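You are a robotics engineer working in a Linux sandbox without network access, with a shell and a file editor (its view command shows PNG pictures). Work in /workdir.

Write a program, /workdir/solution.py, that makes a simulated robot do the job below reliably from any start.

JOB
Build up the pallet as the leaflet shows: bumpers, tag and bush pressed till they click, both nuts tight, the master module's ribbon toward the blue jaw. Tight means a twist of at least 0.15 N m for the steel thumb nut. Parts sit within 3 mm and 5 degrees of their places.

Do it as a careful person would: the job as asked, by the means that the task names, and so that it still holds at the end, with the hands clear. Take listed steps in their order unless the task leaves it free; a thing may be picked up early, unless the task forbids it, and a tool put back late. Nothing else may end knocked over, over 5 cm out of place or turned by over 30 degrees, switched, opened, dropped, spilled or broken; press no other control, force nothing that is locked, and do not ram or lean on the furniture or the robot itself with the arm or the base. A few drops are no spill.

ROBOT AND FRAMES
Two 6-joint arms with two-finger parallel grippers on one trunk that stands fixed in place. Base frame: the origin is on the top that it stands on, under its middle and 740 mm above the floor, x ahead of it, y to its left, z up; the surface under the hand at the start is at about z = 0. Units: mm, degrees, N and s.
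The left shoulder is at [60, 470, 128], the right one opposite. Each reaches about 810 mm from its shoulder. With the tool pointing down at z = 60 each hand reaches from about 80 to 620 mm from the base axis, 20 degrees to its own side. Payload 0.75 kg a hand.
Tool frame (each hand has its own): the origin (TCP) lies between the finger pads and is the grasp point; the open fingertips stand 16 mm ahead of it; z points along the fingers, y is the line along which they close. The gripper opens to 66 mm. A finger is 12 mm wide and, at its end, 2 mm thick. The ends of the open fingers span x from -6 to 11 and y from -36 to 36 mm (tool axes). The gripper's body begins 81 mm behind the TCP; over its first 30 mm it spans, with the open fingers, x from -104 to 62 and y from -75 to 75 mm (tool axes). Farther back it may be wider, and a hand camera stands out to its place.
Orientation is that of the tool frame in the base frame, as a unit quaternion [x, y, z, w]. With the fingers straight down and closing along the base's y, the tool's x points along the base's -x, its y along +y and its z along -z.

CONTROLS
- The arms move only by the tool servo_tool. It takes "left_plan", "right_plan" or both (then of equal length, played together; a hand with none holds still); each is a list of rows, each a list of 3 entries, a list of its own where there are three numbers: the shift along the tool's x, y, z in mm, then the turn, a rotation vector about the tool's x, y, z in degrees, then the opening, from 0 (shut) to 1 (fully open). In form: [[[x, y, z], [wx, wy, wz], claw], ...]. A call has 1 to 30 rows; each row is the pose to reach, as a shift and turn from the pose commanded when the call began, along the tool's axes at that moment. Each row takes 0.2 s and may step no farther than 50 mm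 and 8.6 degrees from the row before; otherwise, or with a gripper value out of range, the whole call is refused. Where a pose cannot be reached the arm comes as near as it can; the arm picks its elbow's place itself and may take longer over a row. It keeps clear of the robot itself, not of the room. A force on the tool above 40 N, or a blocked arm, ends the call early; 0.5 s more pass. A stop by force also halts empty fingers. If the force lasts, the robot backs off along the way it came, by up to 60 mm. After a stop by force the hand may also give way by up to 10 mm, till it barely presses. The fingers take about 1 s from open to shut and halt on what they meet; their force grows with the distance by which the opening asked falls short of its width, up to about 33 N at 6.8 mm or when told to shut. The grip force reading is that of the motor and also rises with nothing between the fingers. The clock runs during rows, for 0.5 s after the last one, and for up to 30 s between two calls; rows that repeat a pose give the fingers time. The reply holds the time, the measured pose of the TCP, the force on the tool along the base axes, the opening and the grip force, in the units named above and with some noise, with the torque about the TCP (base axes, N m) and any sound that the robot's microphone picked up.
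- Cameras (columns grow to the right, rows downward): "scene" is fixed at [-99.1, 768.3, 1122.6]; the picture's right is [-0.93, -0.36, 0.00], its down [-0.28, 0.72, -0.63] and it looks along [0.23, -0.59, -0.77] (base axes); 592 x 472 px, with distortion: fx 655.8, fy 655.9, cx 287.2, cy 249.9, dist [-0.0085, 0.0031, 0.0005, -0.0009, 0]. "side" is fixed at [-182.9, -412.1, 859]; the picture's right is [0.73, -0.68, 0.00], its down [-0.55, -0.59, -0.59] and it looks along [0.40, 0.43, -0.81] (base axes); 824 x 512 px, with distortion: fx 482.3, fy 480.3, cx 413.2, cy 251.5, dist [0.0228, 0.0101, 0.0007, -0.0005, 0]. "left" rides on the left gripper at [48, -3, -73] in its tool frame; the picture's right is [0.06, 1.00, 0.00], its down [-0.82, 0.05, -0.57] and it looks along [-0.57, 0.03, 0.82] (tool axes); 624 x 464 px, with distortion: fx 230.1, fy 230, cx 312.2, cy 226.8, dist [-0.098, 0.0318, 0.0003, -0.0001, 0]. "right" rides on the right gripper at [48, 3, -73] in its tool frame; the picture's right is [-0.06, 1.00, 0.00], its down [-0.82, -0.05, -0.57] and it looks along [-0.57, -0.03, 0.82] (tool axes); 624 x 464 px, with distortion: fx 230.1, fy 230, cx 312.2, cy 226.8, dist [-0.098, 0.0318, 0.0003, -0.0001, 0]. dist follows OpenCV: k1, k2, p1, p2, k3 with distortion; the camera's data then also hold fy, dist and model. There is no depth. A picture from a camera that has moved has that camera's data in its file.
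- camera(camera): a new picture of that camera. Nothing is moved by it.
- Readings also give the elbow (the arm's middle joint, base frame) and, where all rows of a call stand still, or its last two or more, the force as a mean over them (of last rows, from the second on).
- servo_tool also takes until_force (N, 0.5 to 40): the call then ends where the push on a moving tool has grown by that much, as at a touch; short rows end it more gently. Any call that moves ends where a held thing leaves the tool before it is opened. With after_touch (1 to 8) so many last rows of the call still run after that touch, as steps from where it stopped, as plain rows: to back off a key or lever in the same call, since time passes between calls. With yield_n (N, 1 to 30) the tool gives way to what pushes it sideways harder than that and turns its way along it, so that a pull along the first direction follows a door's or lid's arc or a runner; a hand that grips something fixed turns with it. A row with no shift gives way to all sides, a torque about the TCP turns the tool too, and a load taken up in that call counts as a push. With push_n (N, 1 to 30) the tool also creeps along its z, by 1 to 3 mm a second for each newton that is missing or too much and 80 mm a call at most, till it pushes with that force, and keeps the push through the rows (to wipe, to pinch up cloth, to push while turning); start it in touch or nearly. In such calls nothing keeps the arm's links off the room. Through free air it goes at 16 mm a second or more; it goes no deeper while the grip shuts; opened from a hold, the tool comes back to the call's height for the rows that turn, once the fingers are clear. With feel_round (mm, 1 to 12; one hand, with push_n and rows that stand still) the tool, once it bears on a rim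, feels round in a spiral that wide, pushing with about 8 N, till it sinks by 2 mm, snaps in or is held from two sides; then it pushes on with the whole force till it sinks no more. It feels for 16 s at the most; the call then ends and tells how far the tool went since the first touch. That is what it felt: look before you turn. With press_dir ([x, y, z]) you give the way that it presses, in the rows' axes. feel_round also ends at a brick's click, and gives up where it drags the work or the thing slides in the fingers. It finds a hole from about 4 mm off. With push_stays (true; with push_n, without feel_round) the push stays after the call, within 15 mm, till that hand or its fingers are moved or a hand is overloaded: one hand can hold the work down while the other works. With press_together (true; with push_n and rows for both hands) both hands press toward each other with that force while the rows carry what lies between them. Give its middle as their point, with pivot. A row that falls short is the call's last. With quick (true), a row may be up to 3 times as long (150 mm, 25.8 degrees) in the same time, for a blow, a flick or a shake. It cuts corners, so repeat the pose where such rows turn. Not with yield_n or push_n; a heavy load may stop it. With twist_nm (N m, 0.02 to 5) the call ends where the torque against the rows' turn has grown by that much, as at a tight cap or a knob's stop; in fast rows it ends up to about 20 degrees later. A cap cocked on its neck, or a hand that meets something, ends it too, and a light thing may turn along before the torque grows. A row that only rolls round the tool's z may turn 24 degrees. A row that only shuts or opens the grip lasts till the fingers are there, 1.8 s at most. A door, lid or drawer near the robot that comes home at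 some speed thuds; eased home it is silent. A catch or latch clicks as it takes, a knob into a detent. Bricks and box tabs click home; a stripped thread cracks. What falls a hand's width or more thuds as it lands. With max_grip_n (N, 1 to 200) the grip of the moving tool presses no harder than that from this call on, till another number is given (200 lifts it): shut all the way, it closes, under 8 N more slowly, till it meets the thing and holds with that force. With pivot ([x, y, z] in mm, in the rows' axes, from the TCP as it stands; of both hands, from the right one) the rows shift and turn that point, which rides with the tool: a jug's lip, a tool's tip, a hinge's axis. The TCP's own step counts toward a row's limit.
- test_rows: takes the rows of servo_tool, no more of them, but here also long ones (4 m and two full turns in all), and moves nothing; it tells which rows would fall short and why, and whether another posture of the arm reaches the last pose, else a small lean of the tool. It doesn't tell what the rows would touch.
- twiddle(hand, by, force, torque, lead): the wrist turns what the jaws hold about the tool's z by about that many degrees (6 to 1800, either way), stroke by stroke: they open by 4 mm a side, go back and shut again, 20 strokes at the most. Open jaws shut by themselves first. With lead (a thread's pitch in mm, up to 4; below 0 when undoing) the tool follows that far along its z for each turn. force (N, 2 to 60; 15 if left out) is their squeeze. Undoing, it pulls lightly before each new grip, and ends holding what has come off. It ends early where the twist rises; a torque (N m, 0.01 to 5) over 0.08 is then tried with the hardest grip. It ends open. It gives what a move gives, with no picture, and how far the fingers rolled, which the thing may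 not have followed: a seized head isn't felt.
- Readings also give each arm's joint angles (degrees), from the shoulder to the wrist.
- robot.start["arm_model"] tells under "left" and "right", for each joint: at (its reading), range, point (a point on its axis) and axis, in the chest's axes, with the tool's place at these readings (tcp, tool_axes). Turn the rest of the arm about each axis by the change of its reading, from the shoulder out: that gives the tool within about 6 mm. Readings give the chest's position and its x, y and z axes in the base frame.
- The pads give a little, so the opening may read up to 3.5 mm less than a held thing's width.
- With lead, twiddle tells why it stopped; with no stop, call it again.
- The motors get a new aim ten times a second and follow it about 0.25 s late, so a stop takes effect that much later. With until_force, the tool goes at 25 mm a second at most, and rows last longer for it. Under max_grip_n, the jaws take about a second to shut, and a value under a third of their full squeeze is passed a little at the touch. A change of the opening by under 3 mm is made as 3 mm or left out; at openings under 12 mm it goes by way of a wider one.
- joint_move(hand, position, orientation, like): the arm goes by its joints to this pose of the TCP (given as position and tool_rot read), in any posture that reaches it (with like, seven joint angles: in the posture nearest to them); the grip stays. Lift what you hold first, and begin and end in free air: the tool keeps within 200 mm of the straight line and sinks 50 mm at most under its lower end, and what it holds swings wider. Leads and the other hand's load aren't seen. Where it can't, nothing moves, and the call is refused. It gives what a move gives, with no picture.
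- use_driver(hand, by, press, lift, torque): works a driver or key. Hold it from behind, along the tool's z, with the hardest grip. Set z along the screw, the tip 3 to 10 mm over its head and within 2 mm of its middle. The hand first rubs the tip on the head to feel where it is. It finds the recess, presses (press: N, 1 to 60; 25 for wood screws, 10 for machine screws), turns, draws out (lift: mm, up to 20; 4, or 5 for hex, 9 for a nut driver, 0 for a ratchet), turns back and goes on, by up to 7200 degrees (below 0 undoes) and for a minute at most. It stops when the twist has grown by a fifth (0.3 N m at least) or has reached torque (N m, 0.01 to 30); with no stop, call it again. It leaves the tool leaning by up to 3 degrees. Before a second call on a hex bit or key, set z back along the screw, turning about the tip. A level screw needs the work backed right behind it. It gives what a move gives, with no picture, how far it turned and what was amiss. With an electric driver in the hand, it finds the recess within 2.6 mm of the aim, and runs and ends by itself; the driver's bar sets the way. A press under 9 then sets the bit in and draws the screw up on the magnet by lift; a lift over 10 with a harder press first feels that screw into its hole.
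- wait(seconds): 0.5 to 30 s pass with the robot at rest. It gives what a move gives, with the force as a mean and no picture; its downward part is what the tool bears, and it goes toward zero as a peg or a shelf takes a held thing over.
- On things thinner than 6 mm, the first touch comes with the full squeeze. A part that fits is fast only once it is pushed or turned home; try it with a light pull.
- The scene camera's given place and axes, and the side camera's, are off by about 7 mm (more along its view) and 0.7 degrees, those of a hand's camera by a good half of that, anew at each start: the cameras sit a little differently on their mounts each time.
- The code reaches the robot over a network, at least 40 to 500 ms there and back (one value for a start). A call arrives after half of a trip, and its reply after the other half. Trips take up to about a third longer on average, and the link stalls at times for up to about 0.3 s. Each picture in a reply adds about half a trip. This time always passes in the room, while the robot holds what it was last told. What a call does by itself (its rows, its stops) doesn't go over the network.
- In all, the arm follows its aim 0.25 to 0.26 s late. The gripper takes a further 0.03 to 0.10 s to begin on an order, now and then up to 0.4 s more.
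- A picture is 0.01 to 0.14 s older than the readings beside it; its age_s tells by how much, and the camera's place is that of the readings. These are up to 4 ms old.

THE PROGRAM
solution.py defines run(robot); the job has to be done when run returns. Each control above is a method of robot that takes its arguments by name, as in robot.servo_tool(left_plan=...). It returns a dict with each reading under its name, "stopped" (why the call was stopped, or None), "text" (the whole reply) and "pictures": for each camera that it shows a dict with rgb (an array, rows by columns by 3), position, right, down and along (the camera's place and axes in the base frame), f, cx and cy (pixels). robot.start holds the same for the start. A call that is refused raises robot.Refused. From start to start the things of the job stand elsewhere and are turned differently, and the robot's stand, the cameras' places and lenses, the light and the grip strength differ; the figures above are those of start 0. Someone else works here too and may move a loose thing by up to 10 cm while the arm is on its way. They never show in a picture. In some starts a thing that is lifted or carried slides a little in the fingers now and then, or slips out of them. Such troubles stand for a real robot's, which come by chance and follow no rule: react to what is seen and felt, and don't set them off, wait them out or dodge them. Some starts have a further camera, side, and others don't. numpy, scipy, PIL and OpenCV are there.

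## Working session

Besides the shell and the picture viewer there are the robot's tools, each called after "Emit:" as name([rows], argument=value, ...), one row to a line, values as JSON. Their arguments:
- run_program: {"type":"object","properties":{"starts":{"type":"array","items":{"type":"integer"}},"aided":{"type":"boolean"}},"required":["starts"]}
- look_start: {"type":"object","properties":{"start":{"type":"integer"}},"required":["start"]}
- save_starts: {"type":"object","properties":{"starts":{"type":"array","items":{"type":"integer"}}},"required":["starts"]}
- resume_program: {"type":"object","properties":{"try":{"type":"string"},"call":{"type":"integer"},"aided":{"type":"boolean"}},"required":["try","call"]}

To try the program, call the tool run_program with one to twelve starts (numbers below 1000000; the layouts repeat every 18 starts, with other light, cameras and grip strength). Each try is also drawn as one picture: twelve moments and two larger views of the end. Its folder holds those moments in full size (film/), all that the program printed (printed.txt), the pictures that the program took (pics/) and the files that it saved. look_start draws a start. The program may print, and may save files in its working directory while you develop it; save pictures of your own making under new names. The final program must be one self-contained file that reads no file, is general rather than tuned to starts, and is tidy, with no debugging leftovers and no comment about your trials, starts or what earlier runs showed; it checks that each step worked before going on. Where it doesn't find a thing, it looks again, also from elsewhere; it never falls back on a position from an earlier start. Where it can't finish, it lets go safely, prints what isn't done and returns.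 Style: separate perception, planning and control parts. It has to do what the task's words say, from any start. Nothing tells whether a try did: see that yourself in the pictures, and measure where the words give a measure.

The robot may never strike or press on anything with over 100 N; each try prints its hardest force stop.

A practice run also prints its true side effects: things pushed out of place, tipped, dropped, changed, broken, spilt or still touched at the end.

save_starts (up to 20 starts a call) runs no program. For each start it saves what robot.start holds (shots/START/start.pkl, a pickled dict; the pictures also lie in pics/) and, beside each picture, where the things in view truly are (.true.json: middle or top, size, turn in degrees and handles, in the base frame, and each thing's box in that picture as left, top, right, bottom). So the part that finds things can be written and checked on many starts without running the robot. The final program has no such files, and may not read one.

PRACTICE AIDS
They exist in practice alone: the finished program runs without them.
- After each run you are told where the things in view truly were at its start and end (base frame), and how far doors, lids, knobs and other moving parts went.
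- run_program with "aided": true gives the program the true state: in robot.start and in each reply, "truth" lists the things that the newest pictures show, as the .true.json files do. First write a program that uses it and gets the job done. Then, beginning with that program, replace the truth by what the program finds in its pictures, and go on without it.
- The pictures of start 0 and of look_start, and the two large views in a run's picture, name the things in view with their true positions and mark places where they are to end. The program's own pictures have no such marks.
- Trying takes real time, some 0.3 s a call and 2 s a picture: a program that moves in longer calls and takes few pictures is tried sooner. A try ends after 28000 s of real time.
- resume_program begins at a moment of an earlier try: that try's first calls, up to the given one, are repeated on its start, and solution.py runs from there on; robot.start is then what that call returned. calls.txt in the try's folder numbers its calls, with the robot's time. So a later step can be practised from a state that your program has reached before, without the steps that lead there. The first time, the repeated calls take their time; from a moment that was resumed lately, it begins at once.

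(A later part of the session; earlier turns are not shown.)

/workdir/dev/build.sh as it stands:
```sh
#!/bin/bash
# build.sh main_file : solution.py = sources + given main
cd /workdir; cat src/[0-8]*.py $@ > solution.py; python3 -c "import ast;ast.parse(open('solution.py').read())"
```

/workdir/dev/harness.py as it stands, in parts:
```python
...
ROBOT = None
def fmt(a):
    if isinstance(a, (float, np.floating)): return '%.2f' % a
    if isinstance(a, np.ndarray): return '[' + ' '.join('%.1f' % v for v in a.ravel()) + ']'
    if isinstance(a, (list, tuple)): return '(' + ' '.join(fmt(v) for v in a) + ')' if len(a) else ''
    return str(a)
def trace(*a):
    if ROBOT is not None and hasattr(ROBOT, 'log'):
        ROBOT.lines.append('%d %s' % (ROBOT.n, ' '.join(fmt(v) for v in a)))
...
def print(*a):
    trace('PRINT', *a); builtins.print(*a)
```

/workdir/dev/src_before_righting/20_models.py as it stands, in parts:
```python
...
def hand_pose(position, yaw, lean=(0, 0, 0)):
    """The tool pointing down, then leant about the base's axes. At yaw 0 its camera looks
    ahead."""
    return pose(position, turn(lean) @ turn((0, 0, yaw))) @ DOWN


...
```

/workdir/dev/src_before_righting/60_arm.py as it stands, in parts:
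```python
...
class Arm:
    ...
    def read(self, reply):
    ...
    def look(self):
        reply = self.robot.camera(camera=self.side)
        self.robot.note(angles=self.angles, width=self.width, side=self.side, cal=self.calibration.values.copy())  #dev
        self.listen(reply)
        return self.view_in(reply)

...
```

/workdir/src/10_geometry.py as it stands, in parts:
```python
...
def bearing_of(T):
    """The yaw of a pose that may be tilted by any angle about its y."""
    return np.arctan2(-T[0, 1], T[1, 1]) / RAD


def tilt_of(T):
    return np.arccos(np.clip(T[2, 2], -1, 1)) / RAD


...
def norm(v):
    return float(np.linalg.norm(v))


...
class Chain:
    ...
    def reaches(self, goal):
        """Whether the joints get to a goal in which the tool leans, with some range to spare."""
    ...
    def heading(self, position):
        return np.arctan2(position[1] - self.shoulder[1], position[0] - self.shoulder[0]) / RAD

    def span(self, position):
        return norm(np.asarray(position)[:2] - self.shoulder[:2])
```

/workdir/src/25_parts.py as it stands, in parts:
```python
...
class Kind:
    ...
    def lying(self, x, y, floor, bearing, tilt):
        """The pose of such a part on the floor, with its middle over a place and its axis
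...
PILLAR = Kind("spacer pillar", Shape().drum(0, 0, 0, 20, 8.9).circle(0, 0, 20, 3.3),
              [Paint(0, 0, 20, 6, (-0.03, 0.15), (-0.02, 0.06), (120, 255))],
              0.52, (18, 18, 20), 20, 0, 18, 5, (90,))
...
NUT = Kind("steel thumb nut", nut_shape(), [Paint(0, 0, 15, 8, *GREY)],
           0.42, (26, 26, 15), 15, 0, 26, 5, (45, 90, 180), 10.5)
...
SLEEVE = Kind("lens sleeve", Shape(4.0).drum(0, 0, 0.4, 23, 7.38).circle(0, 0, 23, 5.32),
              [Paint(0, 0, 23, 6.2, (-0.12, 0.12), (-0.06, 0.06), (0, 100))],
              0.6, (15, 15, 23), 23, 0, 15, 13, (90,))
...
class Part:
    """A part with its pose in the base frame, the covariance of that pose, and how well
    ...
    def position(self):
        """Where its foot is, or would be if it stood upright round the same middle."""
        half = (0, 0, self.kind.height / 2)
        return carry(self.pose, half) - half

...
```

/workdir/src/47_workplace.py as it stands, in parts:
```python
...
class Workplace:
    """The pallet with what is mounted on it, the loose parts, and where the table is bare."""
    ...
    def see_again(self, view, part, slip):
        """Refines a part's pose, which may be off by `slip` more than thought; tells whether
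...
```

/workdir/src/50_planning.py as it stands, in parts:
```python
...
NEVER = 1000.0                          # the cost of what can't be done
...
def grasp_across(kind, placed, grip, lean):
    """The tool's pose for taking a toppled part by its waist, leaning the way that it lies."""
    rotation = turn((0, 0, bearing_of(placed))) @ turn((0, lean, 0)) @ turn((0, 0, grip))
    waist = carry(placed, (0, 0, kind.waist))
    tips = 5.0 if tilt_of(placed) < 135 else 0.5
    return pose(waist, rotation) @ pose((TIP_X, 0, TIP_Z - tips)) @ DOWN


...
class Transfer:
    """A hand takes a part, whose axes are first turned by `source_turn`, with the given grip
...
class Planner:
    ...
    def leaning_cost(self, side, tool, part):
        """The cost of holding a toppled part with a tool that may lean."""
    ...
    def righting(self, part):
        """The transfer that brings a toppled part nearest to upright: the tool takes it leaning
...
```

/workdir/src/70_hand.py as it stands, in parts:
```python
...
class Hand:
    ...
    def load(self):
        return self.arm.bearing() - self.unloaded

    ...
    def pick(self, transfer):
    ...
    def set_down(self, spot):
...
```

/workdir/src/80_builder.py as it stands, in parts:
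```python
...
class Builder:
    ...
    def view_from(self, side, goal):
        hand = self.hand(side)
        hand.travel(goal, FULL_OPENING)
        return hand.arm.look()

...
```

```bash
cd /workdir; cat src/60_arm.py src/70_hand.py
```

```text
# ======================================================================================
# Control: one arm
# ======================================================================================

class Arm:
    """Moves the tool to true poses. Each joint trails its aim by an amount that depends on
    the way it last went, so the aim is set joint by joint, with that play taken up."""

    ROW_MM, ROW_DEG = 46.0, 8.0

    def __init__(self, robot, side, chain, calibration):
        self.robot, self.side, self.chain, self.calibration = robot, side, chain, calibration
        self.opening = FULL_OPENING
        self.read(robot.start)
        self.aim = self.angles.copy()
        self.bias = np.zeros(6)
        self.sounds = []

    # ---- readings

    def read(self, reply):
        side = self.side
        self.reply = reply
        told = np.array(reply[side + "_joint angles"], float)[Chain.JOINTS]
        T, J = self.chain.forward(told)
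        rotation = Rotation.from_quat(reply[side + "_tool_rot"]).as_matrix()
        miss = np.r_[reply[side + "_position"] - T[:3, 3], turn_vector(rotation @ T[:3, :3].T)]
        weight = np.array([1, 1, 1, 1.5, 1.5, 1.5])[:, None]
        self.angles = told + np.linalg.solve(J.T @ (weight * J) + 2 * np.eye(6),
                                             (weight * J).T @ miss)
        self.width = float(reply[side + "_gripper_width"])
        self.grip_force = float(reply[side + "_gripper_force"])
        self.force = np.array(reply[side + "_wrist_force"], float)
        self.torque = np.array(reply[side + "_torque"], float)
        return reply

    def listen(self, reply):
        if reply.get("heard"):
            self.sounds.append(str(reply["heard"]))

    def view_in(self, reply):
        return View(Picture(reply["pictures"][self.side]), self.calibration, self.side,
                    self.angles, self.width)

    def look(self):
        reply = self.robot.camera(camera=self.side)
        self.robot.note(angles=self.angles, width=self.width, side=self.side, cal=self.calibration.values.copy())  #dev
        self.listen(reply)
        return self.view_in(reply)

    @property
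    def tool(self):
        return self.calibration.tool(self.side, self.angles)

    def angles_for(self, goal, near):
        """The readings at which the tool is truly at the goal."""
        offsets = self.calibration.offsets(self.side, near)
        true = self.chain.solve(goal, near + offsets)
        return true - self.calibration.offsets(self.side, true - offsets)

    # ---- the joints' play

    def play(self, angles):
        """How far each joint stands from its aim when it rises, and when it falls."""
        shoulder, elbow = -self.chain.forward(angles)[1][2, 1:3] / RAD / 300
        rising = np.array([-0.18, 0.12 * shoulder - 0.15, -0.1, -0.18, -0.3, -0.25])
        falling = np.array([0.15, 1.58 * shoulder + 0.1, 0.9 * elbow, 0.2, 0.25, 0.2])
        return rising + self.bias, falling + self.bias

    def learn_play(self, before):
        rising, falling = self.play(self.angles)
        lag, went = self.angles - self.aim, self.angles - before
        edge = np.where(went > 0, rising, falling)
        moved = np.abs(went) > (0.1, 0.25, 0.25, 0.4, 0.4, 0.4)
        self.bias += 0.7 * np.where(moved, lag - edge, lag - np.clip(lag, rising, falling))

    def resync(self):
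        """After the robot has changed its aim by itself."""
        self.bias[:] = 0
        self.aim = self.angles - np.mean(self.play(self.angles), axis=0)

    # ---- moving

    def servo(self, twists, aim, **options):
        """Plays rows that end at the given joint aim; tells whether nothing stopped them."""
        claw = float(np.clip(self.opening / FULL_OPENING, 0, 1))
        rows = [[t[:3].tolist(), t[3:].tolist(), claw] for t in twists]
        reply = self.read(self.robot.servo_tool(**{self.side + "_plan": rows}, **options))
        self.aim = aim
        self.listen(reply)
        if reply["stopped"] or any("out of reach" in key for key in reply):
            self.resync()
            return False
        return True

    def send(self, aims):
        """Plays a list of joint aims as rows."""
        steps, last = [], self.aim
        for aim in aims:
            step = twist_between(self.chain.place(last), self.chain.place(aim))
            count = int(max(norm(step[:3]) / self.ROW_MM, norm(step[3:]) / self.ROW_DEG)) + 1
            steps += [last + (aim - last) * (k + 1) / count for k in range(count)]
            last = aim
        for first in range(0, len(steps), 30):
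            origin = self.chain.place(self.aim)
            twists = [twist_between(origin, self.chain.place(aim))
                      for aim in steps[first:first + 30]]
            if not self.servo(twists, steps[first:first + 30][-1]):
                return False
        return True

    def aims_along(self, path, ignore):
        """Aims that lead the joints through a list of readings; the first takes up play."""
        aims, here, aim = [], self.angles, self.aim
        for angles in path:
            change = angles - here
            going = np.abs(change) > ignore
            lag = np.where(change > 0, *self.play(angles))
            if not aims:
                aims.append(np.where(going, here - lag, aim))
            here = np.where(going, angles, here)
            aim = np.where(going, angles - lag, aim)
            aims.append(aim)
        return aims

    def path_to(self, goals, speed):
        """Readings along straight lines through the goals, with the wrist kept in range."""
        path, start, angles = [], self.tool, self.angles
        for goal in goals:
            ends = []
            for T in (start, goal):
                yaw = yaw_of(T @ DOWN)
                lean = turn_vector(T[:3, :3] @ hand_pose((0, 0, 0), yaw)[:3, :3].T)
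                ends.append(np.r_[T[:3, 3], lean, wrap(yaw - self.chain.heading(T[:3, 3]))])
            change = twist_between(start, goal)
            count = int(max(norm(change[:3]) / speed, norm(change[3:]) / 6.0,
                            abs(ends[1][6] - ends[0][6]) / 7.0)) + 1
            for k in range(count):
                mix = ends[0] + (ends[1] - ends[0]) * (k + 1) / count
                T = hand_pose(mix[:3], mix[6] + self.chain.heading(mix[:3]))
                angles = self.angles_for(pose(mix[:3], turn(mix[3:6]) @ T[:3, :3]), angles)
                path.append(angles)
            start = goal
        return path

    def move(self, *goals, speed=30.0, opening=None, rest=1):
        """Goes through the goals in free air; tells whether nothing stopped the arm."""
        if opening is not None:
            self.opening = opening
        path = self.path_to(goals, speed)
        before = path[-2] if len(path) > 1 else self.angles
        aims = self.aims_along(path, (0.02, 0.04, 0.04, 0.1, 0.1, 0.1))
        done = self.send(aims + aims[-1:] * rest)
        if done:
            self.learn_play(before)
        return done

    def nudge(self, shift, spin=0.0):
        """Adds a small shift and turn about the upright, both in base axes, to the aim."""
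        J = self.chain.forward(self.angles + self.calibration.offsets(self.side, self.angles))[1]
        change = np.linalg.solve(J, np.r_[shift, 0, 0, spin])
        aim = self.aim + change
        reversed_aim = self.angles + change - np.where(change > 0, *self.play(self.angles))
        if np.sign(change[0]) * (reversed_aim[0] - aim[0]) > 0 and abs(change[0]) > 0.06:
            aim[0] = reversed_aim[0]
        return self.send([aim])

    @property
    def rolled(self):
        """How far the wrist is rolled about the tool's z, which points down."""
        return self.chain.roll_sign * self.angles[5]

    def roll(self, by, pace=22.0, **options):
        shares = np.linspace(0, 1, int(abs(by) / pace) + 2)[1:]
        return self.servo(np.outer(shares, (0, 0, 0, 0, 0, by)),
                          self.aim + (0, 0, 0, 0, 0, self.chain.roll_sign * by), **options)

    def push(self, newtons):
        """Pushes along the tool's z."""
        self.servo(np.zeros((6, 6)), self.aim, push_n=newtons)
        self.resync()

    def set_opening(self, opening):
        self.opening = opening
        return self.send([self.aim])

    def bearing(self):
        """The upward force on the tool, as the shoulder's torque tells it."""
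        wrist = carry(self.tool, self.chain.wrist) - self.chain.shoulder
        outward = wrist[:2] / norm(wrist[:2])
        return self.force[2] - self.force[:2] @ outward * wrist[2] / norm(wrist[:2])


# ======================================================================================
# Control: what a hand does with parts
# ======================================================================================

class Setback(Exception):
    """Something went other than planned; what was under way has to be begun afresh."""


def raised(T, by):
    return pose((0, 0, by)) @ T


class Hand:
    CLEARANCE = 18.0        # between what is carried and what it passes over
    STIFFNESS = 2.0         # of the arm against a push from below, N per mm
    SWING = 160.0           # how far the wrist rolls either way in a stroke
    PITCH = 1.0             # of the studs' thread
    TIGHT = 0.235           # N m as read, which includes the wrist's friction

    def __init__(self, arm, workplace):
        self.arm, self.workplace = arm, workplace
        self.held = None
        self.unloaded = 0.0     # what the arm reads as its bearing in free air

    # ---- moving

    def checked(self, done):
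        if self.held and self.arm.width < self.held.kind.width - 5:
            kind, self.held = self.held.kind, None
            raise Setback("the {} slipped out of the fingers".format(kind.name))
        if not done and self.arm.reply["stopped"]:
            raise Setback("the arm was stopped by a force")
        if not done:
            self.workplace.refused.append((self.arm.side, self.arm.tool))
            raise Setback("the {} arm fell short of its goal".format(self.arm.side))

    def go(self, *goals, **options):
        self.checked(self.arm.move(*goals, **options))
        self.unloaded = self.arm.bearing()

    def travel(self, goal, opening=None):
        """Goes up, across and down, clear of all that lies on the way."""
        start, hanging, radius = self.arm.tool, TIP_Z, 55.0
        if self.held:
            hanging, radius = self.held.pose[2, 3] + 2, max(radius, self.held.kind.radius + 15)
        if max(tilt_of(start @ DOWN), tilt_of(goal @ DOWN)) > 15:
            hanging, radius = 30.0, 150.0
        level = self.workplace.top_along(start[:3, 3], goal[:3, 3], radius)
        level += hanging + self.CLEARANCE
        if start[2, 3] < level - 4:
            self.go(raised(start, level - start[2, 3]), speed=20, rest=0)
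        over = raised(goal, max(level - goal[2, 3], 0))
        self.go(over, speed=36, opening=opening)
        if level > goal[2, 3]:
            self.go(goal, speed=20)

    def load(self):
        return self.arm.bearing() - self.unloaded

    def miss(self, goal):
        """The shift and the turn about the upright from the goal to the held part, or to
        the tool if none is held."""
        here = self.arm.tool @ self.held.pose if self.held else self.arm.tool
        return here[:3, 3] - goal[:3, 3], yaw_of(here @ inverse(goal))

    def lower(self, goal, most, stride=2.5, patience=3, gate=None):
        """Steps down to the goal, steering towards it and pressing with about `most` newtons
        at most; ends at a click, too. It passes the height `gate` only when well in line.
        Returns how far above the goal it ended."""
        sounds, wound = len(self.arm.sounds), np.zeros(3)
        for _ in range(30):
            (x, y, height), spin = self.miss(goal)
            spare = most - self.load()
            patience -= spare < 1.5
            trace("  low", np.r_[x, y, height, spin], self.load(), self.arm.tool[2, 3] - self.arm.calibration.tool(self.arm.side, self.arm.aim)[2, 3], self.arm.sounds[sounds:])  #dev
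            if height < 0.4 or patience < 0 or self.clicked(sounds):
                break
            down = min(stride, height + 0.6, max(spare / self.STIFFNESS, -1))
            if gate is not None and height > gate and np.hypot(x, y) > 1.5:
                down = min(down, max(height - gate - 2, 0))
            steer = np.array([-x, -y, -spin])
            if self.load() > 3.5:       # in touch, steering only winds up the arm's springs
                steer = np.clip(wound + steer, -2.5, 2.5) - wound
                wound += steer
            self.checked(self.arm.nudge((*steer[:2], -down), steer[2]))
        return self.miss(goal)[0][2]

    def settle(self, goal):
        """Brings the tool close to a goal in free air."""
        self.go(goal, speed=5)
        for _ in range(4):
            shift = self.miss(goal)[0]
            trace("  centre", shift)  #dev
            if norm(shift * (1, 1, 0.5)) < 1.0:
                break
            self.checked(self.arm.nudge(-shift))

    def ease(self):
        """Nearly stops pressing down, without pulling."""
        for _ in range(3):
            if self.load() < 5:
                break
            self.arm.nudge((0, 0, (self.load() - 3) / (1.1 * self.STIFFNESS)))

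    def clicked(self, since):
        """Whether a part was heard to snap in, and not to pop out again."""
        heard = " ".join(self.arm.sounds[since:])
        return heard.rfind("snap") > heard.rfind("pop")

    # ---- taking and letting go

    def confirm(self, part, slip):
        view = self.arm.look()
        if not self.workplace.see_again(view, part, slip):
            self.workplace.loose.remove(part)
            self.workplace.see_parts(view, [part.kind])
            raise Setback("the {} isn't where it was seen".format(part.kind.name))

    def pick(self, transfer):
        part, kind = transfer.part, transfer.part.kind
        opening = min(kind.width + PICK_GAP, FULL_OPENING)
        self.travel(raised(transfer.grasp, 60), opening)
        self.confirm(part, 4.0)
        self.go(raised(transfer.grasp, part.top + TIP_Z + 8 - transfer.grasp[2, 3]))
        self.confirm(part, 1.0)
        for _ in range(4):
            self.go(raised(transfer.grasp, 3), speed=10)
            if -2.8 < self.lower(raised(transfer.grasp, 0.6), 6, patience=0) < 1.4:
                break
        self.arm.set_opening(0)
        trace("closed", self.arm.width, twist_between(transfer.grasp, self.arm.tool))  #dev
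        self.workplace.loose.remove(part)
        if not -4.5 < self.arm.width - kind.width < 2:
            self.arm.set_opening(opening)
            raise Setback("the fingers didn't close on the {}".format(kind.name))
        meant = inverse(transfer.grasp) @ transfer.source
        if not part.toppled:
            meant = inverse(grasp_on(kind, np.eye(4), transfer.grip))
        self.held = Held(kind, meant, self.arm.tool, transfer.source)

    def let_go(self):
        kind, self.held = self.held.kind, None
        self.ease()
        self.arm.set_opening(min(kind.width + RELEASE_GAP, FULL_OPENING))
        self.go(raised(self.arm.tool, kind.height + 18), speed=12)

    def holding_at(self, goal, height=0.0):
        """The tool's pose that puts the held part at this height over the goal."""
        return raised(goal, height) @ inverse(self.held.pose)

    def set_down(self, spot):
        kind = self.held.kind
        self.travel(self.holding_at(spot, 25))
        self.workplace.see_held(self.arm.look(), self.held)
        self.go(self.holding_at(spot, 9), speed=8)
        self.lower(raised(spot, -15), 5, patience=0)
        part = Part(kind, self.arm.tool @ self.held.pose, variances(1, 1, 1, 1, 1, 1), 1.0)
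        if tilt_of(spot) < 1:
            self.workplace.loose.append(part)
        self.let_go()

    # ---- mounting

    def look_at(self, step):
        """Measures the held part, the pallet and the step's seat in one picture."""
        view, workplace, in_hand = self.arm.look(), self.workplace, []
        if self.held:
            if not workplace.see_held(view, self.held):
                raise Setback("the {} doesn't lie right in the fingers".format(step.kind.name))
            in_hand = [(self.held.kind.shape, view.tool @ self.held.pose)]
        if not workplace.see_pallet(view, in_hand):
            raise Setback("the pallet isn't where it was seen")
        if step.host:
            workplace.see_host(view, step, in_hand)
        return view

    def insert(self, step, seat_turn):
        """Brings the held part onto its guides and down to its seat."""
        def seat(offset=(0, 0)):
            return pose((*offset, 0)) @ self.workplace.seat(step) @ flat_pose(0, 0, 0, seat_turn)

        entry, stalls = step.entry - step.seat[2, 3], []
        self.travel(self.holding_at(seat(), entry + 22))
        self.workplace.calibration.loosen(0, self.arm.side)
        self.look_at(step)
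        while len(stalls) < 9:
            offset = likeliest_offset(stalls)
            self.go(self.holding_at(seat(offset), entry + 11), speed=12)
            self.go(self.holding_at(seat(offset), entry + 4), speed=5)
            self.look_at(step)
            short = self.lower(raised(seat(offset), entry - 4), 7, patience=2, gate=4)
            stalls.append(self.miss(seat())[0][:2])
            if step.finish == "screw":
                if self.start_thread(raised(seat(offset), entry - 4), short):
                    return
            elif short < 2.3 and self.push_home(step, seat(offset)):
                return
            self.ease()
            self.go(raised(self.arm.tool, entry + 8 - self.miss(seat())[0][2]), speed=8)
        raise Setback("the {} doesn't go in".format(step))

    def push_home(self, step, seat):
        """Pushes a part along its guides; tells whether it went down to its seat."""
        clicks = step.finish == "click"
        short = self.lower(raised(seat, -6), 18 if clicks else 6, 4.0, 1) - 6
        if short > 2.2:
            short = self.lower(raised(seat, -6), 18 if clicks else 11, 2.0, 4) - 6
        trace("seated", step.kind.name[-6:], self.miss(seat)[0])  #dev
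        return short < 3.0

    def start_thread(self, goal, short):
        """Gives a nut that rests on its stud a first turn; tells whether it stayed down."""
        trace("seated", "mb nut", self.miss(goal)[0])  #dev
        if short < 1.9 or short < 4.5 and norm(self.miss(goal)[0][:2]) < 1.2:
            self.arm.roll(min(self.SWING - self.arm.rolled, 60), pace=10, twist_nm=0.1)
            trace("rolled", self.miss(goal)[0])  #dev
            return self.miss(goal)[0][2] < short + 1.0
        self.ease()
        self.arm.roll(-10)
        return False

    def press(self, step, turn_by):
        """Presses on the top of a part with both fingertips."""
        def top(height):
            seat = self.workplace.seat(step) @ flat_pose(0, 0, 0, turn_by)
            return seat @ pose((TIP_X, 0, step.kind.height + TIP_Z + height)) @ DOWN

        self.travel(top(22), step.kind.width - 5)
        self.look_at(step)
        self.go(top(6), speed=5)
        sounds = len(self.arm.sounds)
        self.lower(top(-8), 6, patience=0, gate=9)
        for _ in range(20):
            if self.load() > 27 or self.clicked(sounds) or self.miss(top(-4))[0][2] < 0:
                break
            self.checked(self.arm.nudge((0, 0, -min(3, (30 - self.load()) / self.STIFFNESS))))
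            trace("  press", self.miss(top(0))[0], self.load(), self.arm.reply.get("heard"))  #dev
        if not self.clicked(sounds):
            self.arm.push(30)
        trace("pushed", self.miss(top(0))[0], self.arm.bearing(), self.arm.reply.get("heard"))  #dev
        self.go(raised(self.arm.tool, 28), speed=12, opening=step.kind.width + RELEASE_GAP)

    def screw(self, step):
        """Turns a nut down stroke by stroke till it stops, then slowly with a fresh grip;
        tells whether it took the twist that makes it tight."""
        arm, kind = self.arm, step.kind
        height, twist, stopped = step.entry - step.seat[2, 3] - 1.5, 0.0, False

        def grip(above=0.0):
            middle = self.workplace.seat(step)[:3, 3]
            middle[2] += max(height, 0) + kind.hold + 0.5 + TIP_Z + above
            return hand_pose(middle, arm.chain.heading(middle) + self.SWING)

        self.travel(grip(25), kind.width + RELEASE_GAP)
        self.look_at(step)
        for _ in range(16):
            self.settle(grip())
            arm.set_opening(0)
            if arm.width < kind.width - 6:
                break
            start = arm.rolled
            if stopped:
                twist = self.twist_slowly()
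                stopped = twist > self.TIGHT / 2
            else:
                stopped = not arm.roll(self.SWING - start, pace=12, twist_nm=0.08)
            height -= self.PITCH * (arm.rolled - start) / 360
            trace("stroke", stopped, arm.rolled - start, twist, arm.width, height, self.miss(grip())[0])  #dev
            arm.set_opening(kind.width + RELEASE_GAP)
            if twist > self.TIGHT:
                break
            arm.roll(-self.SWING - arm.rolled)
            self.look_at(step)
        arm.set_opening(kind.width + RELEASE_GAP)
        self.go(raised(arm.tool, 30), speed=12)
        return twist > self.TIGHT

    def twist_slowly(self):
        """Rolls on in small steps, over the knurls if need be; returns the twist reached."""
        twists, width = [0.0, 0.0], self.arm.width
        for _ in range(11):
            self.arm.roll(3, pace=3)
            twists = sorted(twists + [self.arm.torque[2]])[-2:]
            trace("twist", self.arm.torque[2], self.arm.width)  #dev
            if np.mean(twists) > 1.2 * self.TIGHT or self.arm.width < width - 1.5:
                break
        return float(np.mean(twists))
```

```bash
cd /workdir; cat src/80_builder.py; cat dev/load.py dev/resume.py dev/tr.py dev/calls.py dev/peek.py dev/edit.py; ls runs | tail -30
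```

```text
# ======================================================================================
# The job
# ======================================================================================

SIDES = {"left": 1, "right": -1}


class DeadEnd(Exception):
    """The job can't go on."""


class Builder:
    ATTEMPTS = 6        # setbacks allowed within one stage

    def __init__(self, robot):
        start = robot.start
        chest = np.array(start["chest position"], float)
        chains = {side: Chain(start["arm_model"][side], chest) for side in SIDES}
        mounts = {}
        for side in SIDES:
            rotation = Rotation.from_quat(start[side + "_tool_rot"]).as_matrix()
            tool = pose(start[side + "_position"], rotation)
            mounts[side] = inverse(tool) @ Picture(start["pictures"][side]).given
        self.calibration = Calibration(chains, mounts)
        self.workplace = Workplace(self.calibration)
        self.planner = Planner(self.workplace, chains)
        self.hands = {side: Hand(Arm(robot, side, chains[side], self.calibration), self.workplace)
                      for side in SIDES}
        self.out = set(SIDES)       # the hands that aren't parked
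        self.stages = leaflet()
        self.done = set()

    # ---- the two hands

    def park(self, side):
        hand = self.hands[side]
        hand.travel(hand_pose((280, 430 * SIDES[side], 170), 0))
        self.out.discard(side)

    def hand(self, side):
        """A hand, with the other one out of its way."""
        for other in self.out - {side}:
            self.park(other)
        self.out.add(side)
        return self.hands[side]

    def view_from(self, side, goal):
        hand = self.hand(side)
        hand.travel(goal, FULL_OPENING)
        return hand.arm.look()

    # ---- finding the pallet and the parts

    def overviews(self):
        for x in (260, 200, 320):
            for y in (40, -40, 150, -150):
                yield self.view_from("left" if y > 0 else "right", hand_pose((x, y, 200), 0))

    def locate_pallet(self, first_views):
        for view in itertools.chain(first_views, self.overviews()):
            fit = find_pallet(view, self.workplace.base_shape)
            if fit:
                return fit.placed
        raise DeadEnd("the pallet isn't to be seen")

    def regain_pallet(self):
        if not any(self.workplace.find_pallet_anew(view) for view in self.overviews()):
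            raise DeadEnd("the pallet isn't to be seen")

    def calibrate(self, side):
        """Looks at the pallet from several sides, to learn where the hand truly is."""
        chain, centre = self.hands[side].arm.chain, self.workplace.pallet[:3, 3]
        heading = chain.heading(centre)
        out, across, up = turn((0, 0, heading)).T
        centre = centre - out * max(chain.span(centre) - 500, 0)
        views = []
        for reach, height, roll, lean in ((10, 150, 0, 0 * out), (-60, 130, 0, -20 * across),
                                          (0, 110, 90, 18 * out), (10, 100, -90, -18 * out),
                                          (-20, 100, 150 * SIDES[side], 5 * across)):
            view = self.view_from(side, hand_pose(centre + reach * out + height * up,
                                                  heading + roll, lean))
            if views and view.sight_pallet(self.workplace.base_shape):
                views.append(view)
                continue
            fit = find_pallet(view, self.workplace.base_shape)
            if fit:
                self.calibration.add(side, view.angles, fit)
                views.append(view)
        trace("calibrated", side, len(views), self.calibration._own(side), self.calibration.values[-3:])  #dev
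        if len(views) < 3:
            raise DeadEnd("the {} hand doesn't see the pallet".format(side))
        return views

    def survey(self, side):
        """Notes the parts that lie on one side of the pallet."""
        y, found = self.workplace.pallet[1, 3] + 300 * SIDES[side], []
        for x in (320, 195):
            found += self.workplace.see_parts(self.view_from(side, hand_pose((x, y, 170), 0)), KINDS)
        if found:
            x, y, _ = np.median([part.position for part in found], axis=0)
            self.workplace.see_parts(self.view_from(side, hand_pose((x + 15, y, 130), 0)), KINDS)

    def get_bearings(self, start):
        views = [hand.arm.view_in(start) for hand in self.hands.values()]
        for view in views:
            view.sight_fingers()
        self.calibration.expect_pallet(self.locate_pallet(views))
        views = []
        for side in SIDES:
            views += self.calibrate(side)
            self.survey(side)
        self.workplace.see_table(views)
        self.workplace.homes = [part.position for part in self.workplace.loose]
        trace("loose", [(p.kind.name[-6:], p.position, p.support) for p in self.workplace.loose])  #dev

    def search(self, kind):
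        """Looks for a part of this kind, first where the hands are, then all over the table."""
        def views():
            for side in list(self.out):
                x, y, _ = self.hands[side].arm.tool[:3, 3]
                yield self.view_from(side, hand_pose((x, y, 140), 0))
            for height, yaw in ((150, 0), (110, 25)):
                for y in (300, 150, 450, 0, -150, -300, -450):
                    for x in (180, 320):
                        yield self.view_from("left" if y >= 0 else "right",
                                             hand_pose((x, y, height), yaw))

        if not any(self.workplace.see_parts(view, [kind]) for view in views()):
            raise DeadEnd("no {} is to be seen".format(kind.name))

    # ---- building

    def mount(self, hand, transfer):
        step, sounds = transfer.step, len(hand.arm.sounds)
        hand.insert(step, transfer.seat_turn)
        hand.let_go()
        self.inspect(hand, step, 6.0 if step.finish == "screw" else 0.0)
        if step.finish is None or step.finish == "click" and hand.clicked(sounds):
            self.done.add(step)

    def finish(self, step):
        """Presses a mounted part till it clicks, or tightens it."""
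        side, turn_by = self.planner.stance(step)
        trace("=====", side, "finish", step)  #dev
        hand = self.hand(side)
        if step.finish == "click":
            sounds = len(hand.arm.sounds)
            hand.press(step, turn_by)
            if not hand.clicked(sounds):
                raise Setback("the {} doesn't click".format(step))
        elif not hand.screw(step):
            raise Setback("the {} isn't tight".format(step))
        self.inspect(hand, step)
        self.done.add(step)

    def inspect(self, hand, step, height=0.0):
        """Checks that a step's part sits in its place, or at this height over it."""
        workplace = self.workplace
        workplace.mounted.setdefault(step, inverse(workplace.pallet) @ workplace.seat(step))
        part = workplace.see_at_seat(hand.look_at(step), step, height)
        checkpoint("truth", hand, step)  #dev
        if part:
            off = twist_between(workplace.seat(step), part.pose)
            if step.finish == "screw" or (norm(off[:2]) < 2.5 and off[2] < 3.5
                                          and tilt_of(part.pose) < 6):
                workplace.mount(step, part.pose)
                return
            workplace.loose.append(part)
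        del workplace.mounted[step]
        raise Setback("the {} doesn't sit in its place".format(step))

    def advance(self, steps):
        """Finishes one of these steps, or mounts its part, or brings a part within reach."""
        self.put_back()
        if not self.workplace.pallet_known:
            self.regain_pallet()
        for step in steps:
            if step in self.workplace.mounted:
                return self.finish(step)
        transfer = self.planner.next_transfer(steps)
        if transfer is None:
            return self.search(steps[0].kind)
        trace("=====", transfer.side, transfer.step or ("relay", transfer.spot[:2, 3]), transfer.part.position, transfer.cost)  #dev
        hand = self.hand(transfer.side)
        hand.pick(transfer)
        if transfer.step:
            self.mount(hand, transfer)
        else:
            hand.set_down(transfer.spot)

    def put_back(self):
        """Returns a part that is still held to where it was taken from."""
        for hand in self.hands.values():
            if hand.held:
                hand.set_down(hand.held.origin)

    def build(self):
        for stage in self.stages:
            for _ in range(self.ATTEMPTS + 3 * len(stage)):
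                steps = [step for step in stage if step not in self.done]
                if not steps:
                    break
                checkpoint("state", self)  #dev
                try:
                    self.advance(steps)
                except Setback as setback:
                    print("Trying again:", setback)
            if any(step not in self.workplace.mounted for step in stage):
                raise DeadEnd("too many setbacks")

    def withdraw(self):
        """Lets go of what is held and takes the hands out of the way."""
        for _ in range(3):
            try:
                self.put_back()
                for side in list(self.out):
                    self.park(side)
                return
            except Setback as setback:
                print("While withdrawing:", setback)


def run(robot):
    builder = Builder(robot)
    try:
        builder.get_bearings(robot.start)
        builder.build()
    except (DeadEnd, Setback, robot.Refused) as reason:
        print("Giving up:", reason)
    builder.withdraw()
    left = [str(step) for stage in builder.stages for step in stage if step not in builder.done]
    print("Not done: " + ", ".join(left) if left else "The pallet is built up.")
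import glob,pickle,sys,os,json,time
for f in sorted(glob.glob('/workdir/src/[0-8]*.py')): exec(compile(open(f).read(),f,'exec'))
exec(open('/workdir/dev/show.py').read())
exec(open('/workdir/dev/harness.py').read().split('import builtins')[0])
import copy
def trace(*a):
    if VERBOSE: print(' '.join(fmt(v) for v in a))
VERBOSE=False
np.set_printoptions(precision=2,suppress=True,linewidth=200)
def draw(pic,outs,f=2,crop=None):
    im=zoom(pic.rgb,f).copy()
    for o in outs:
        if o is None or not o.count: continue
        off,w=o.matches(np.zeros(o.count),0.8)
        for p,ww in zip(o.pixels,w):
            cv2.circle(im,tuple(np.round(((p+.5)*f-.5)*8).astype(int)),7,(0,255,0) if ww>.4 else (255,0,0),-1,cv2.LINE_AA,3)
    if crop is not None: im=im[int(crop[1]*f):int(crop[3]*f),int(crop[0]*f):int(crop[2]*f)]
    return im
class Run:
    def __init__(s,d):
        s.d=d; p='/workdir/runs/'+d
        s.log=pickle.load(open(p+'/log.pkl','rb')); s.states=pickle.load(open(p+'/states.pkl','rb'))
        cams=[e for e in s.log if e['call']=='camera']
        fs=sorted([f for f in glob.glob(p+'/pics/*.png') if not os.path.basename(f).startswith('000_')],key=lambda f:int(os.path.basename(f).split('_')[0]))[-len(cams):]
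        s.cam={e['n']:(e,f) for e,f in zip(cams,fs)}
        s.lines=[(int(l.split()[0]),l.rstrip()) for l in open(p+'/trace.txt') if l[0].isdigit()]
    def rgb(s,n): return cv2.imread(s.cam[n][1])[:,:,::-1].copy()
    def builder(s,n):
        ks=[k for k in s.states if k<n] or [min(s.states)]
        return load_state(zlib.decompress(s.states[max(ks)]),None)
    def view(s,n,b=None,after=False):
        """view, builder; calibration values as before (or after) that picture"""
        e=s.cam[n][0]; b=b or s.builder(n); b.calibration.values=e['cal'].copy()
        if after:
            nxt=[k for k in s.cam if k>n]
            if nxt: b.calibration.values=s.cam[min(nxt)][0]['cal'].copy()
        b.calibration.loosen(0)
        return View(Picture(dict(e['reply']['pictures'][e['side']],rgb=s.rgb(n))),b.calibration,e['side'],e['angles'],e['width']),b
    def truth(s,n): return things(s.cam[n][0]['reply'])
import sys,pickle,base64,subprocess
d,n=sys.argv[1],int(sys.argv[2]); S=pickle.load(open(f'/workdir/runs/{d}/states.pkl','rb'))
open('/tmp/resume_part.py','w').write('\nRESUME=(%d,%r)\n'%(n,base64.b64encode(S[n]).decode()))
subprocess.run(['/workdir/dev/build.sh','dev/harness.py','/tmp/resume_part.py']+sys.argv[3:])
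import sys,re
d=sys.argv[1]; lo,hi=(int(sys.argv[2]),int(sys.argv[3])) if len(sys.argv)>3 else (0,1e9)
skip=sys.argv[4].split(',') if len(sys.argv)>4 else []
out=[];last=''
for l in open(f'/workdir/runs/{d}/trace.txt'):
    l=l.rstrip(); m=re.match(r'(\d+) +(\S+) ?(.*)',l)
    if not m: out.append(l); continue
    n,k,r=int(m[1]),m[2],m[3]
    if not lo<=n<=hi or k in skip or k=='STATE': continue
    r=re.sub(r'-0\.0\b','0',r); r=re.sub(r'(\d)\.0\b(?!\d)',r'\1',r); r=re.sub(r'\b0\.(\d)',r'.\1',r)
    if k=='low':
        mm=re.match(r'\[(.*)\] (\S+) (\S+) ?(.*)',r); r='%s L%.0f%s'%(mm[1],float(mm[2]),mm[4])
        if last=='low': out[-1]+=' | '+r; continue
    last=k; out.append(f'{n} {k} {r}'[:400])
print('\n'.join(out))
exec(open('/workdir/dev/load.py').read())
R=Run(sys.argv[1]); lo,hi=int(sys.argv[2]),int(sys.argv[3]); b=R.builder(lo); z0=None
cams=[k for k in R.cam if k<=lo]; b.calibration.values=R.cam[max(cams)][0]['cal'].copy()
for e in R.log:
    if lo<=e['n']<=hi and e['call']=='servo_tool':
        side='left' if 'left_plan' in e['args'] else 'right'; arm=b.hands[side].arm; arm.read(e['reply']); rows=e['args'][side+'_plan']
        if z0 is None: z0=arm.tool[:3,3].copy()
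        print(e['n'],len(rows),fmt(np.array(rows[-1][0])),'%.2f'%rows[-1][2],{k:v for k,v in e['args'].items() if 'plan' not in k} or '','at',fmt(arm.tool[:3,3]-z0),'bear %.0f'%arm.bearing(),'F',fmt(arm.force),'w',arm.width,e['reply'].get('heard') or '',(e['reply']['stopped'] or '')[:30])
exec(open('/workdir/dev/load.py').read())
ims=[];lab=[]; x0,y0,x1,y1=map(int,sys.argv[3].split(','))
for a in sys.argv[4:]:
    d,ns=a.split(':'); R=Run(d)
    for n in ns.split(','):
        n=min(R.cam,key=lambda k:abs(k-int(n))); ims.append(zoom(R.rgb(n)[y0:y1,x0:x1].copy(),float(sys.argv[2]))); lab.append(d[-4:]+':'+str(n))
grid(ims,int(sys.argv[1]),'/tmp/a.png',lab)
def sub(f,a,b,n=1):
    f='/workdir/src/'+f if '/' not in f else f
    s=open(f).read(); assert a in s,(f,a); open(f,'w').write(s.replace(a,b,n))
def between(f,a,b,new):
    f='/workdir/src/'+f
    s=open(f).read(); i=s.index(a); j=s.index(b,i) if b else len(s); open(f,'w').write(s[:i]+new+s[j:])
019_start1
019_start2
019_start3
020_start3
021_start2
022_start10
022_start4
022_start6
022_start7
022_start8
022_start9
023_start6
024_start11
024_start12
024_start13
024_start14
024_start15
024_start16
024_start17
024_start24
025_start14
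026_start18
026_start19
026_start20
026_start21
026_start23
026_start26
026_start27
026_start32
027_start18
```

```bash
cd /workdir; cat runs/027_start18/printed.txt | tail -20; python3 dev/tr.py 027_start18; python3 dev/calls.py 027_start18 375 420
```

```text
Giving up the right arm fell short of its goal
done 10
378 again steel thumb nut .62 85 [.2 .7 1.1 .1 -.3 0]
383 low 1.3 -.8 1.9 -.3 L0 | .4 -.3 -.1 -.1 L-0
385 closed 25.00 [-.1 -.2 .1 -.1 .2 .1]
388 REPLY servo_tool {'right hand out of reach, approached as far as the arm can': "row 3 (row 3: the arm can't take that pose from this posture; short by 10 mm and 0 degrees)"}
388 PRINT Giving up the right arm fell short of its goal
393 low .4 .1 23.5 -.1 L0 | .2 -.2 21.5 -.1 L1 | -.3 -.4 18.6 0 L-0 | -.1 .3 16.6 .1 L0 | .4 0 15 .1 L12
402 PRINT done 10Traceback (most recent call last):
  File "/workdir/dev/calls.py", line 2, in <module>
    R=Run(sys.argv[1]); lo,hi=int(sys.argv[2]),int(sys.argv[3]); b=R.builder(lo); z0=None
                                                                   ~~~~~~~~~^^^^
  File "<string>", line 29, in builder
ValueError: min() iterable argument is empty
```

```bash
cd /workdir; cat > /tmp/a.py <<'E'
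exec(open('/workdir/dev/load.py').read())
log=pickle.load(open('runs/027_start18/log.pkl','rb'))
for e in log[:16]:
    r=e['reply']; print(e['n'],e['call'],[len(v) for k,v in e['args'].items() if 'plan' in k],r.get('right_position'),r.get('right_joint angles'),r.get('right_elbow'))
    if e['n']==388: print(e['args']); print(r['text'])
s=pickle.load(open('shots/0/start.pkl','rb')); print(s['arm_model']['right'])
E
python3 /tmp/a.py
```

```text
376 servo_tool [23] [287.3, -428.9, 172.9] [11.7, -25.9, 0.0, 125.8, -1.7, 76.4, 5.7] [-16.1, -486.0, 424.0]
377 servo_tool [8] [237.2, -281.6, 79.8] [48.7, -12.7, 0.0, 133.7, -3.0, 56.5, 43.1] [55.1, -475.9, 434.0]
378 camera [] None None None
379 servo_tool [10] [234.4, -280.2, 86.6] [49.0, -13.4, 0.0, 132.9, -2.4, 58.2, -4.2] [52.0, -479.1, 434.0]
380 camera [] None None None
381 servo_tool [4] [233.3, -281.4, 42.3] [48.9, -8.0, 0.0, 137.7, -2.6, 48.0, -4.1] [70.9, -456.8, 433.2]
382 camera [] None None None
383 servo_tool [4] [234.1, -281.9, 26.7] [48.4, -5.4, 0.0, 138.8, -2.2, 44.6, -4.4] [81.1, -447.1, 431.9]
384 servo_tool [1] [233.2, -281.4, 24.7] [48.7, -5.0, 0.0, 138.9, -2.2, 44.3, -4.4] [82.0, -445.0, 432.1]
385 servo_tool [1] [233.0, -281.2, 24.1] [48.7, -4.9, 0.0, 138.9, -2.2, 44.2, -4.3] [82.0, -445.0, 432.1]
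386 servo_tool [4] [232.8, -281.4, 80.4] [48.9, -12.9, 0.0, 133.8, -2.2, 57.1, -4.4] [54.0, -477.0, 434.1]
387 servo_tool [10] [223.7, -288.7, 84.7] [48.7, -38.9, 0.0, 164.0, -5.6, 10.1, -1.2] [-34.0, -576.9, 399.0]
388 servo_tool [4] [224.8, -289.8, 63.9] [47.8, -33.3, 0.0, 166.5, -8.5, 2.1, 1.3] [-17.1, -555.0, 411.0]
{'right_plan': [[[5.150060965853811, 0.1127403253869943, 3.507304301113436], [-0.022668121298282416, 1.4678473174686673, -0.095935629696365], 0.0], [[15.735061261317327, 2.04705341091244, 13.606943027637115], [-0.22596532228644525, 1.4067310293329023, -0.009796185293514706], 0.0], [[26.938739651184846, 2.68102237290924, 23.67192875003296], [0.13246728832903412, 1.5522551528573596, -0.2030990156511061], 0.0], [[26.938739651184846, 2.68102237290924, 23.67192875003296], [0.13246728832903412, 1.5522551528573596, -0.2030990156511061], 0.0]]}
time: 512.5
left_position: [265.4, 421.6, 168.4]
left_tool_rot: [-0.036, 0.997, -0.06, -0.028]
left_wrist_force: [3.0, -1.5, -1.1]
left_torque: [0.01, -0.12, 0.01]
left_gripper_width: 65.3
left_gripper_force: 0.0
left_joint angles: [6.3, -25.9, 0.0, 126.9, 7.4, 81.2, 9.2]
left_elbow: [-17.2, 479.1, 424.1]
right_position: [224.8, -289.8, 63.9]
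right_tool_rot: [-0.425, 0.821, 0.13, 0.358]
right_wrist_force: [0.2, 0.4, 4.6]
right_torque: [-0.13, 0.07, -0.06]
right_gripper_width: 25.0
right_gripper_force: 33.6
right_joint angles: [47.8, -33.3, 0.0, 166.5, -8.5, 2.1, 1.3]
right_elbow: [-17.1, -555.0, 411.0]
right hand out of reach, approached as far as the arm can: row 3 (row 3: the arm can't take that pose from this posture; short by 10.0 mm and 0.0 degrees)
right joints allow a turn about the tool's z of: [140.0, -130.0]
chest position: [-0.1, 0.2, 128.0]
chest axes: [[1.0, 0.0, 0.0], [0.0, 1.0, 0.0], [0.0, 0.0, 1.0]]
389 servo_tool [3] [223.6, -290.0, 82.2] [48.8, -38.5, 0.0, 164.1, -7.3, 10.1, 0.4] [-32.1, -575.0, 400.1]
390 servo_tool [10] [228.2, -278.8, 73.9] [48.6, -11.7, 0.0, 134.0, 0.2, 56.7, -6.9] [57.9, -472.1, 434.1]
391 servo_tool [4] [231.8, -281.0, 47.2] [49.1, -8.3, 0.0, 136.8, -2.2, 50.2, -4.2] [69.9, -458.1, 433.0]
{'at': [36.94, -8.22, 0.0, 89.0, -0.04, 99.83, 36.87], 'range': [[-175.0, 175.0], [-104.0, 70.0], [0.0, 0.0], [2.0, 178.0], [-175.0, 175.0], [-105.0, 126.0], [-175.0, 175.0]], 'point': [[60.0, -470.0, -48.0], [60.0, -470.0, 0.0], [60.0, -470.0, 0.0], [72.8, -460.4, 305.5], [230.6, -341.7, 337.5], [309.5, -282.4, 353.6], [308.7, -283.1, 248.8]], 'axis': [[0.0, 0.0, 1.0], [-0.601, 0.7993, 0.0], [0.0, 0.0, 0.0], [-0.601, 0.7993, 0.0], [0.7889, 0.5932, 0.1603], [-0.6009, 0.7993, -0.0007], [-0.0079, -0.0069, -0.9999]], 'slides': [False, False, False, False, False, False, False], 'tcp': [308.0, -283.8, 153.8], 'tool_axes': [[-1.0, -0.0003, 0.0071], [-0.0003, 1.0, -0.0069], [-0.0071, -0.0069, -1.0]]}
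```

```bash
cd /workdir; cat > dev/exp_topple.py <<'E'

def experiment(b):
    w=b.workplace
    Hand.confirm=lambda self,part,slip: self.arm.look()
    Workplace.see_held=lambda self,view,held: True
    def truth_near(kind,p):
        return min([t for t in ROBOT.truth if t['name']==kind.name],key=lambda t:norm(np.array(t['centre'][:2])-p[:2]))
    for nut in [p for p in w.loose if p.kind is NUT][:1]+[p for p in w.loose if p.kind in (PILLAR,SLEEVE)][:0]:
      try:
        kind=nut.kind
        side='left' if nut.position[1]>0 else 'right'; hand=b.hand(side); x,y,_=nut.position; chain=hand.arm.chain
        v=b.view_from(side,hand_pose((x,y,80),0)); w.see_again(v,nut,3); x,y,z=nut.position
        gauge=np.array(truth_near(kind,nut.position)['centre'])-nut.position-(0,0,kind.height/2); gauge[2]=0
        w.loose.remove(nut)
        def cost(bearing):
            c=0
            for lean,tilt in ((0,45),(43,88),(-30,90)):
                part=Part(kind,kind.lying(x,y,z,bearing,tilt),None,1); tool=grasp_across(kind,part.pose,180,lean)
                c+=b.planner.leaning_cost(side,tool,part)+NEVER*(not chain.reaches(tool))
            return c
        costs={a:cost(a) for a in range(0,360,15)}; bearing=min(costs,key=costs.get); print('bearing',bearing,fmt(chain.heading(nut.position)),fmt(costs[bearing]),fmt(chain.span(nut.position)))
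        part=Part(kind,kind.lying(x,y,z,bearing,0),None,1); w.loose.append(part)
        def views(tilt,bearing):
            trace('EXPECT',tilt,bearing,gauge)
            for dx,dy,zz,yaw in ((0,0,140,0),(30,-40,110,70),(-30,40,110,-50)):
                b.view_from(side,hand_pose((x+dx,y+dy,zz),yaw))
            t=truth_near(kind,np.array([x,y])); print(side,'want',tilt,fmt(bearing),t['centre'],t['tilt'],t['yaw'])
            c=np.array(t['centre'])-gauge
            p=Part(kind,kind.lying(*c[:2],z,bearing,min((0,45,90,180),key=lambda a:abs(a-t['tilt']))),None,1); w.loose.append(p); return p
        for lean,tilt,rest in ((0,43,45),(0,88,90),(-30,163,180)):
            if tilt_of(part.pose)<rest-100: break
            hand.pick(Transfer(0,side,part,180,0,lean=lean))
            hand.set_down(kind.lying(x,y,z,bearing,tilt))
            part=views(rest,bearing)
        for _ in range(3):
            if not part.toppled: break
            t=b.planner.righting(part)
            print('righting',t.side,t.grip,t.lean,fmt(t.cost),fmt(tilt_of(t.spot)))
            hand=b.hand(t.side); hand.pick(t); hand.set_down(t.spot); x,y=t.spot[:2,3]
            part=views(tilt_of(t.spot),bearing_of(t.spot))
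      except Setback as e: print('SETBACK',e)
Builder.build=experiment
E
dev/build.sh dev/harness.py dev/exp_topple.py
```

```text
(no output)
```

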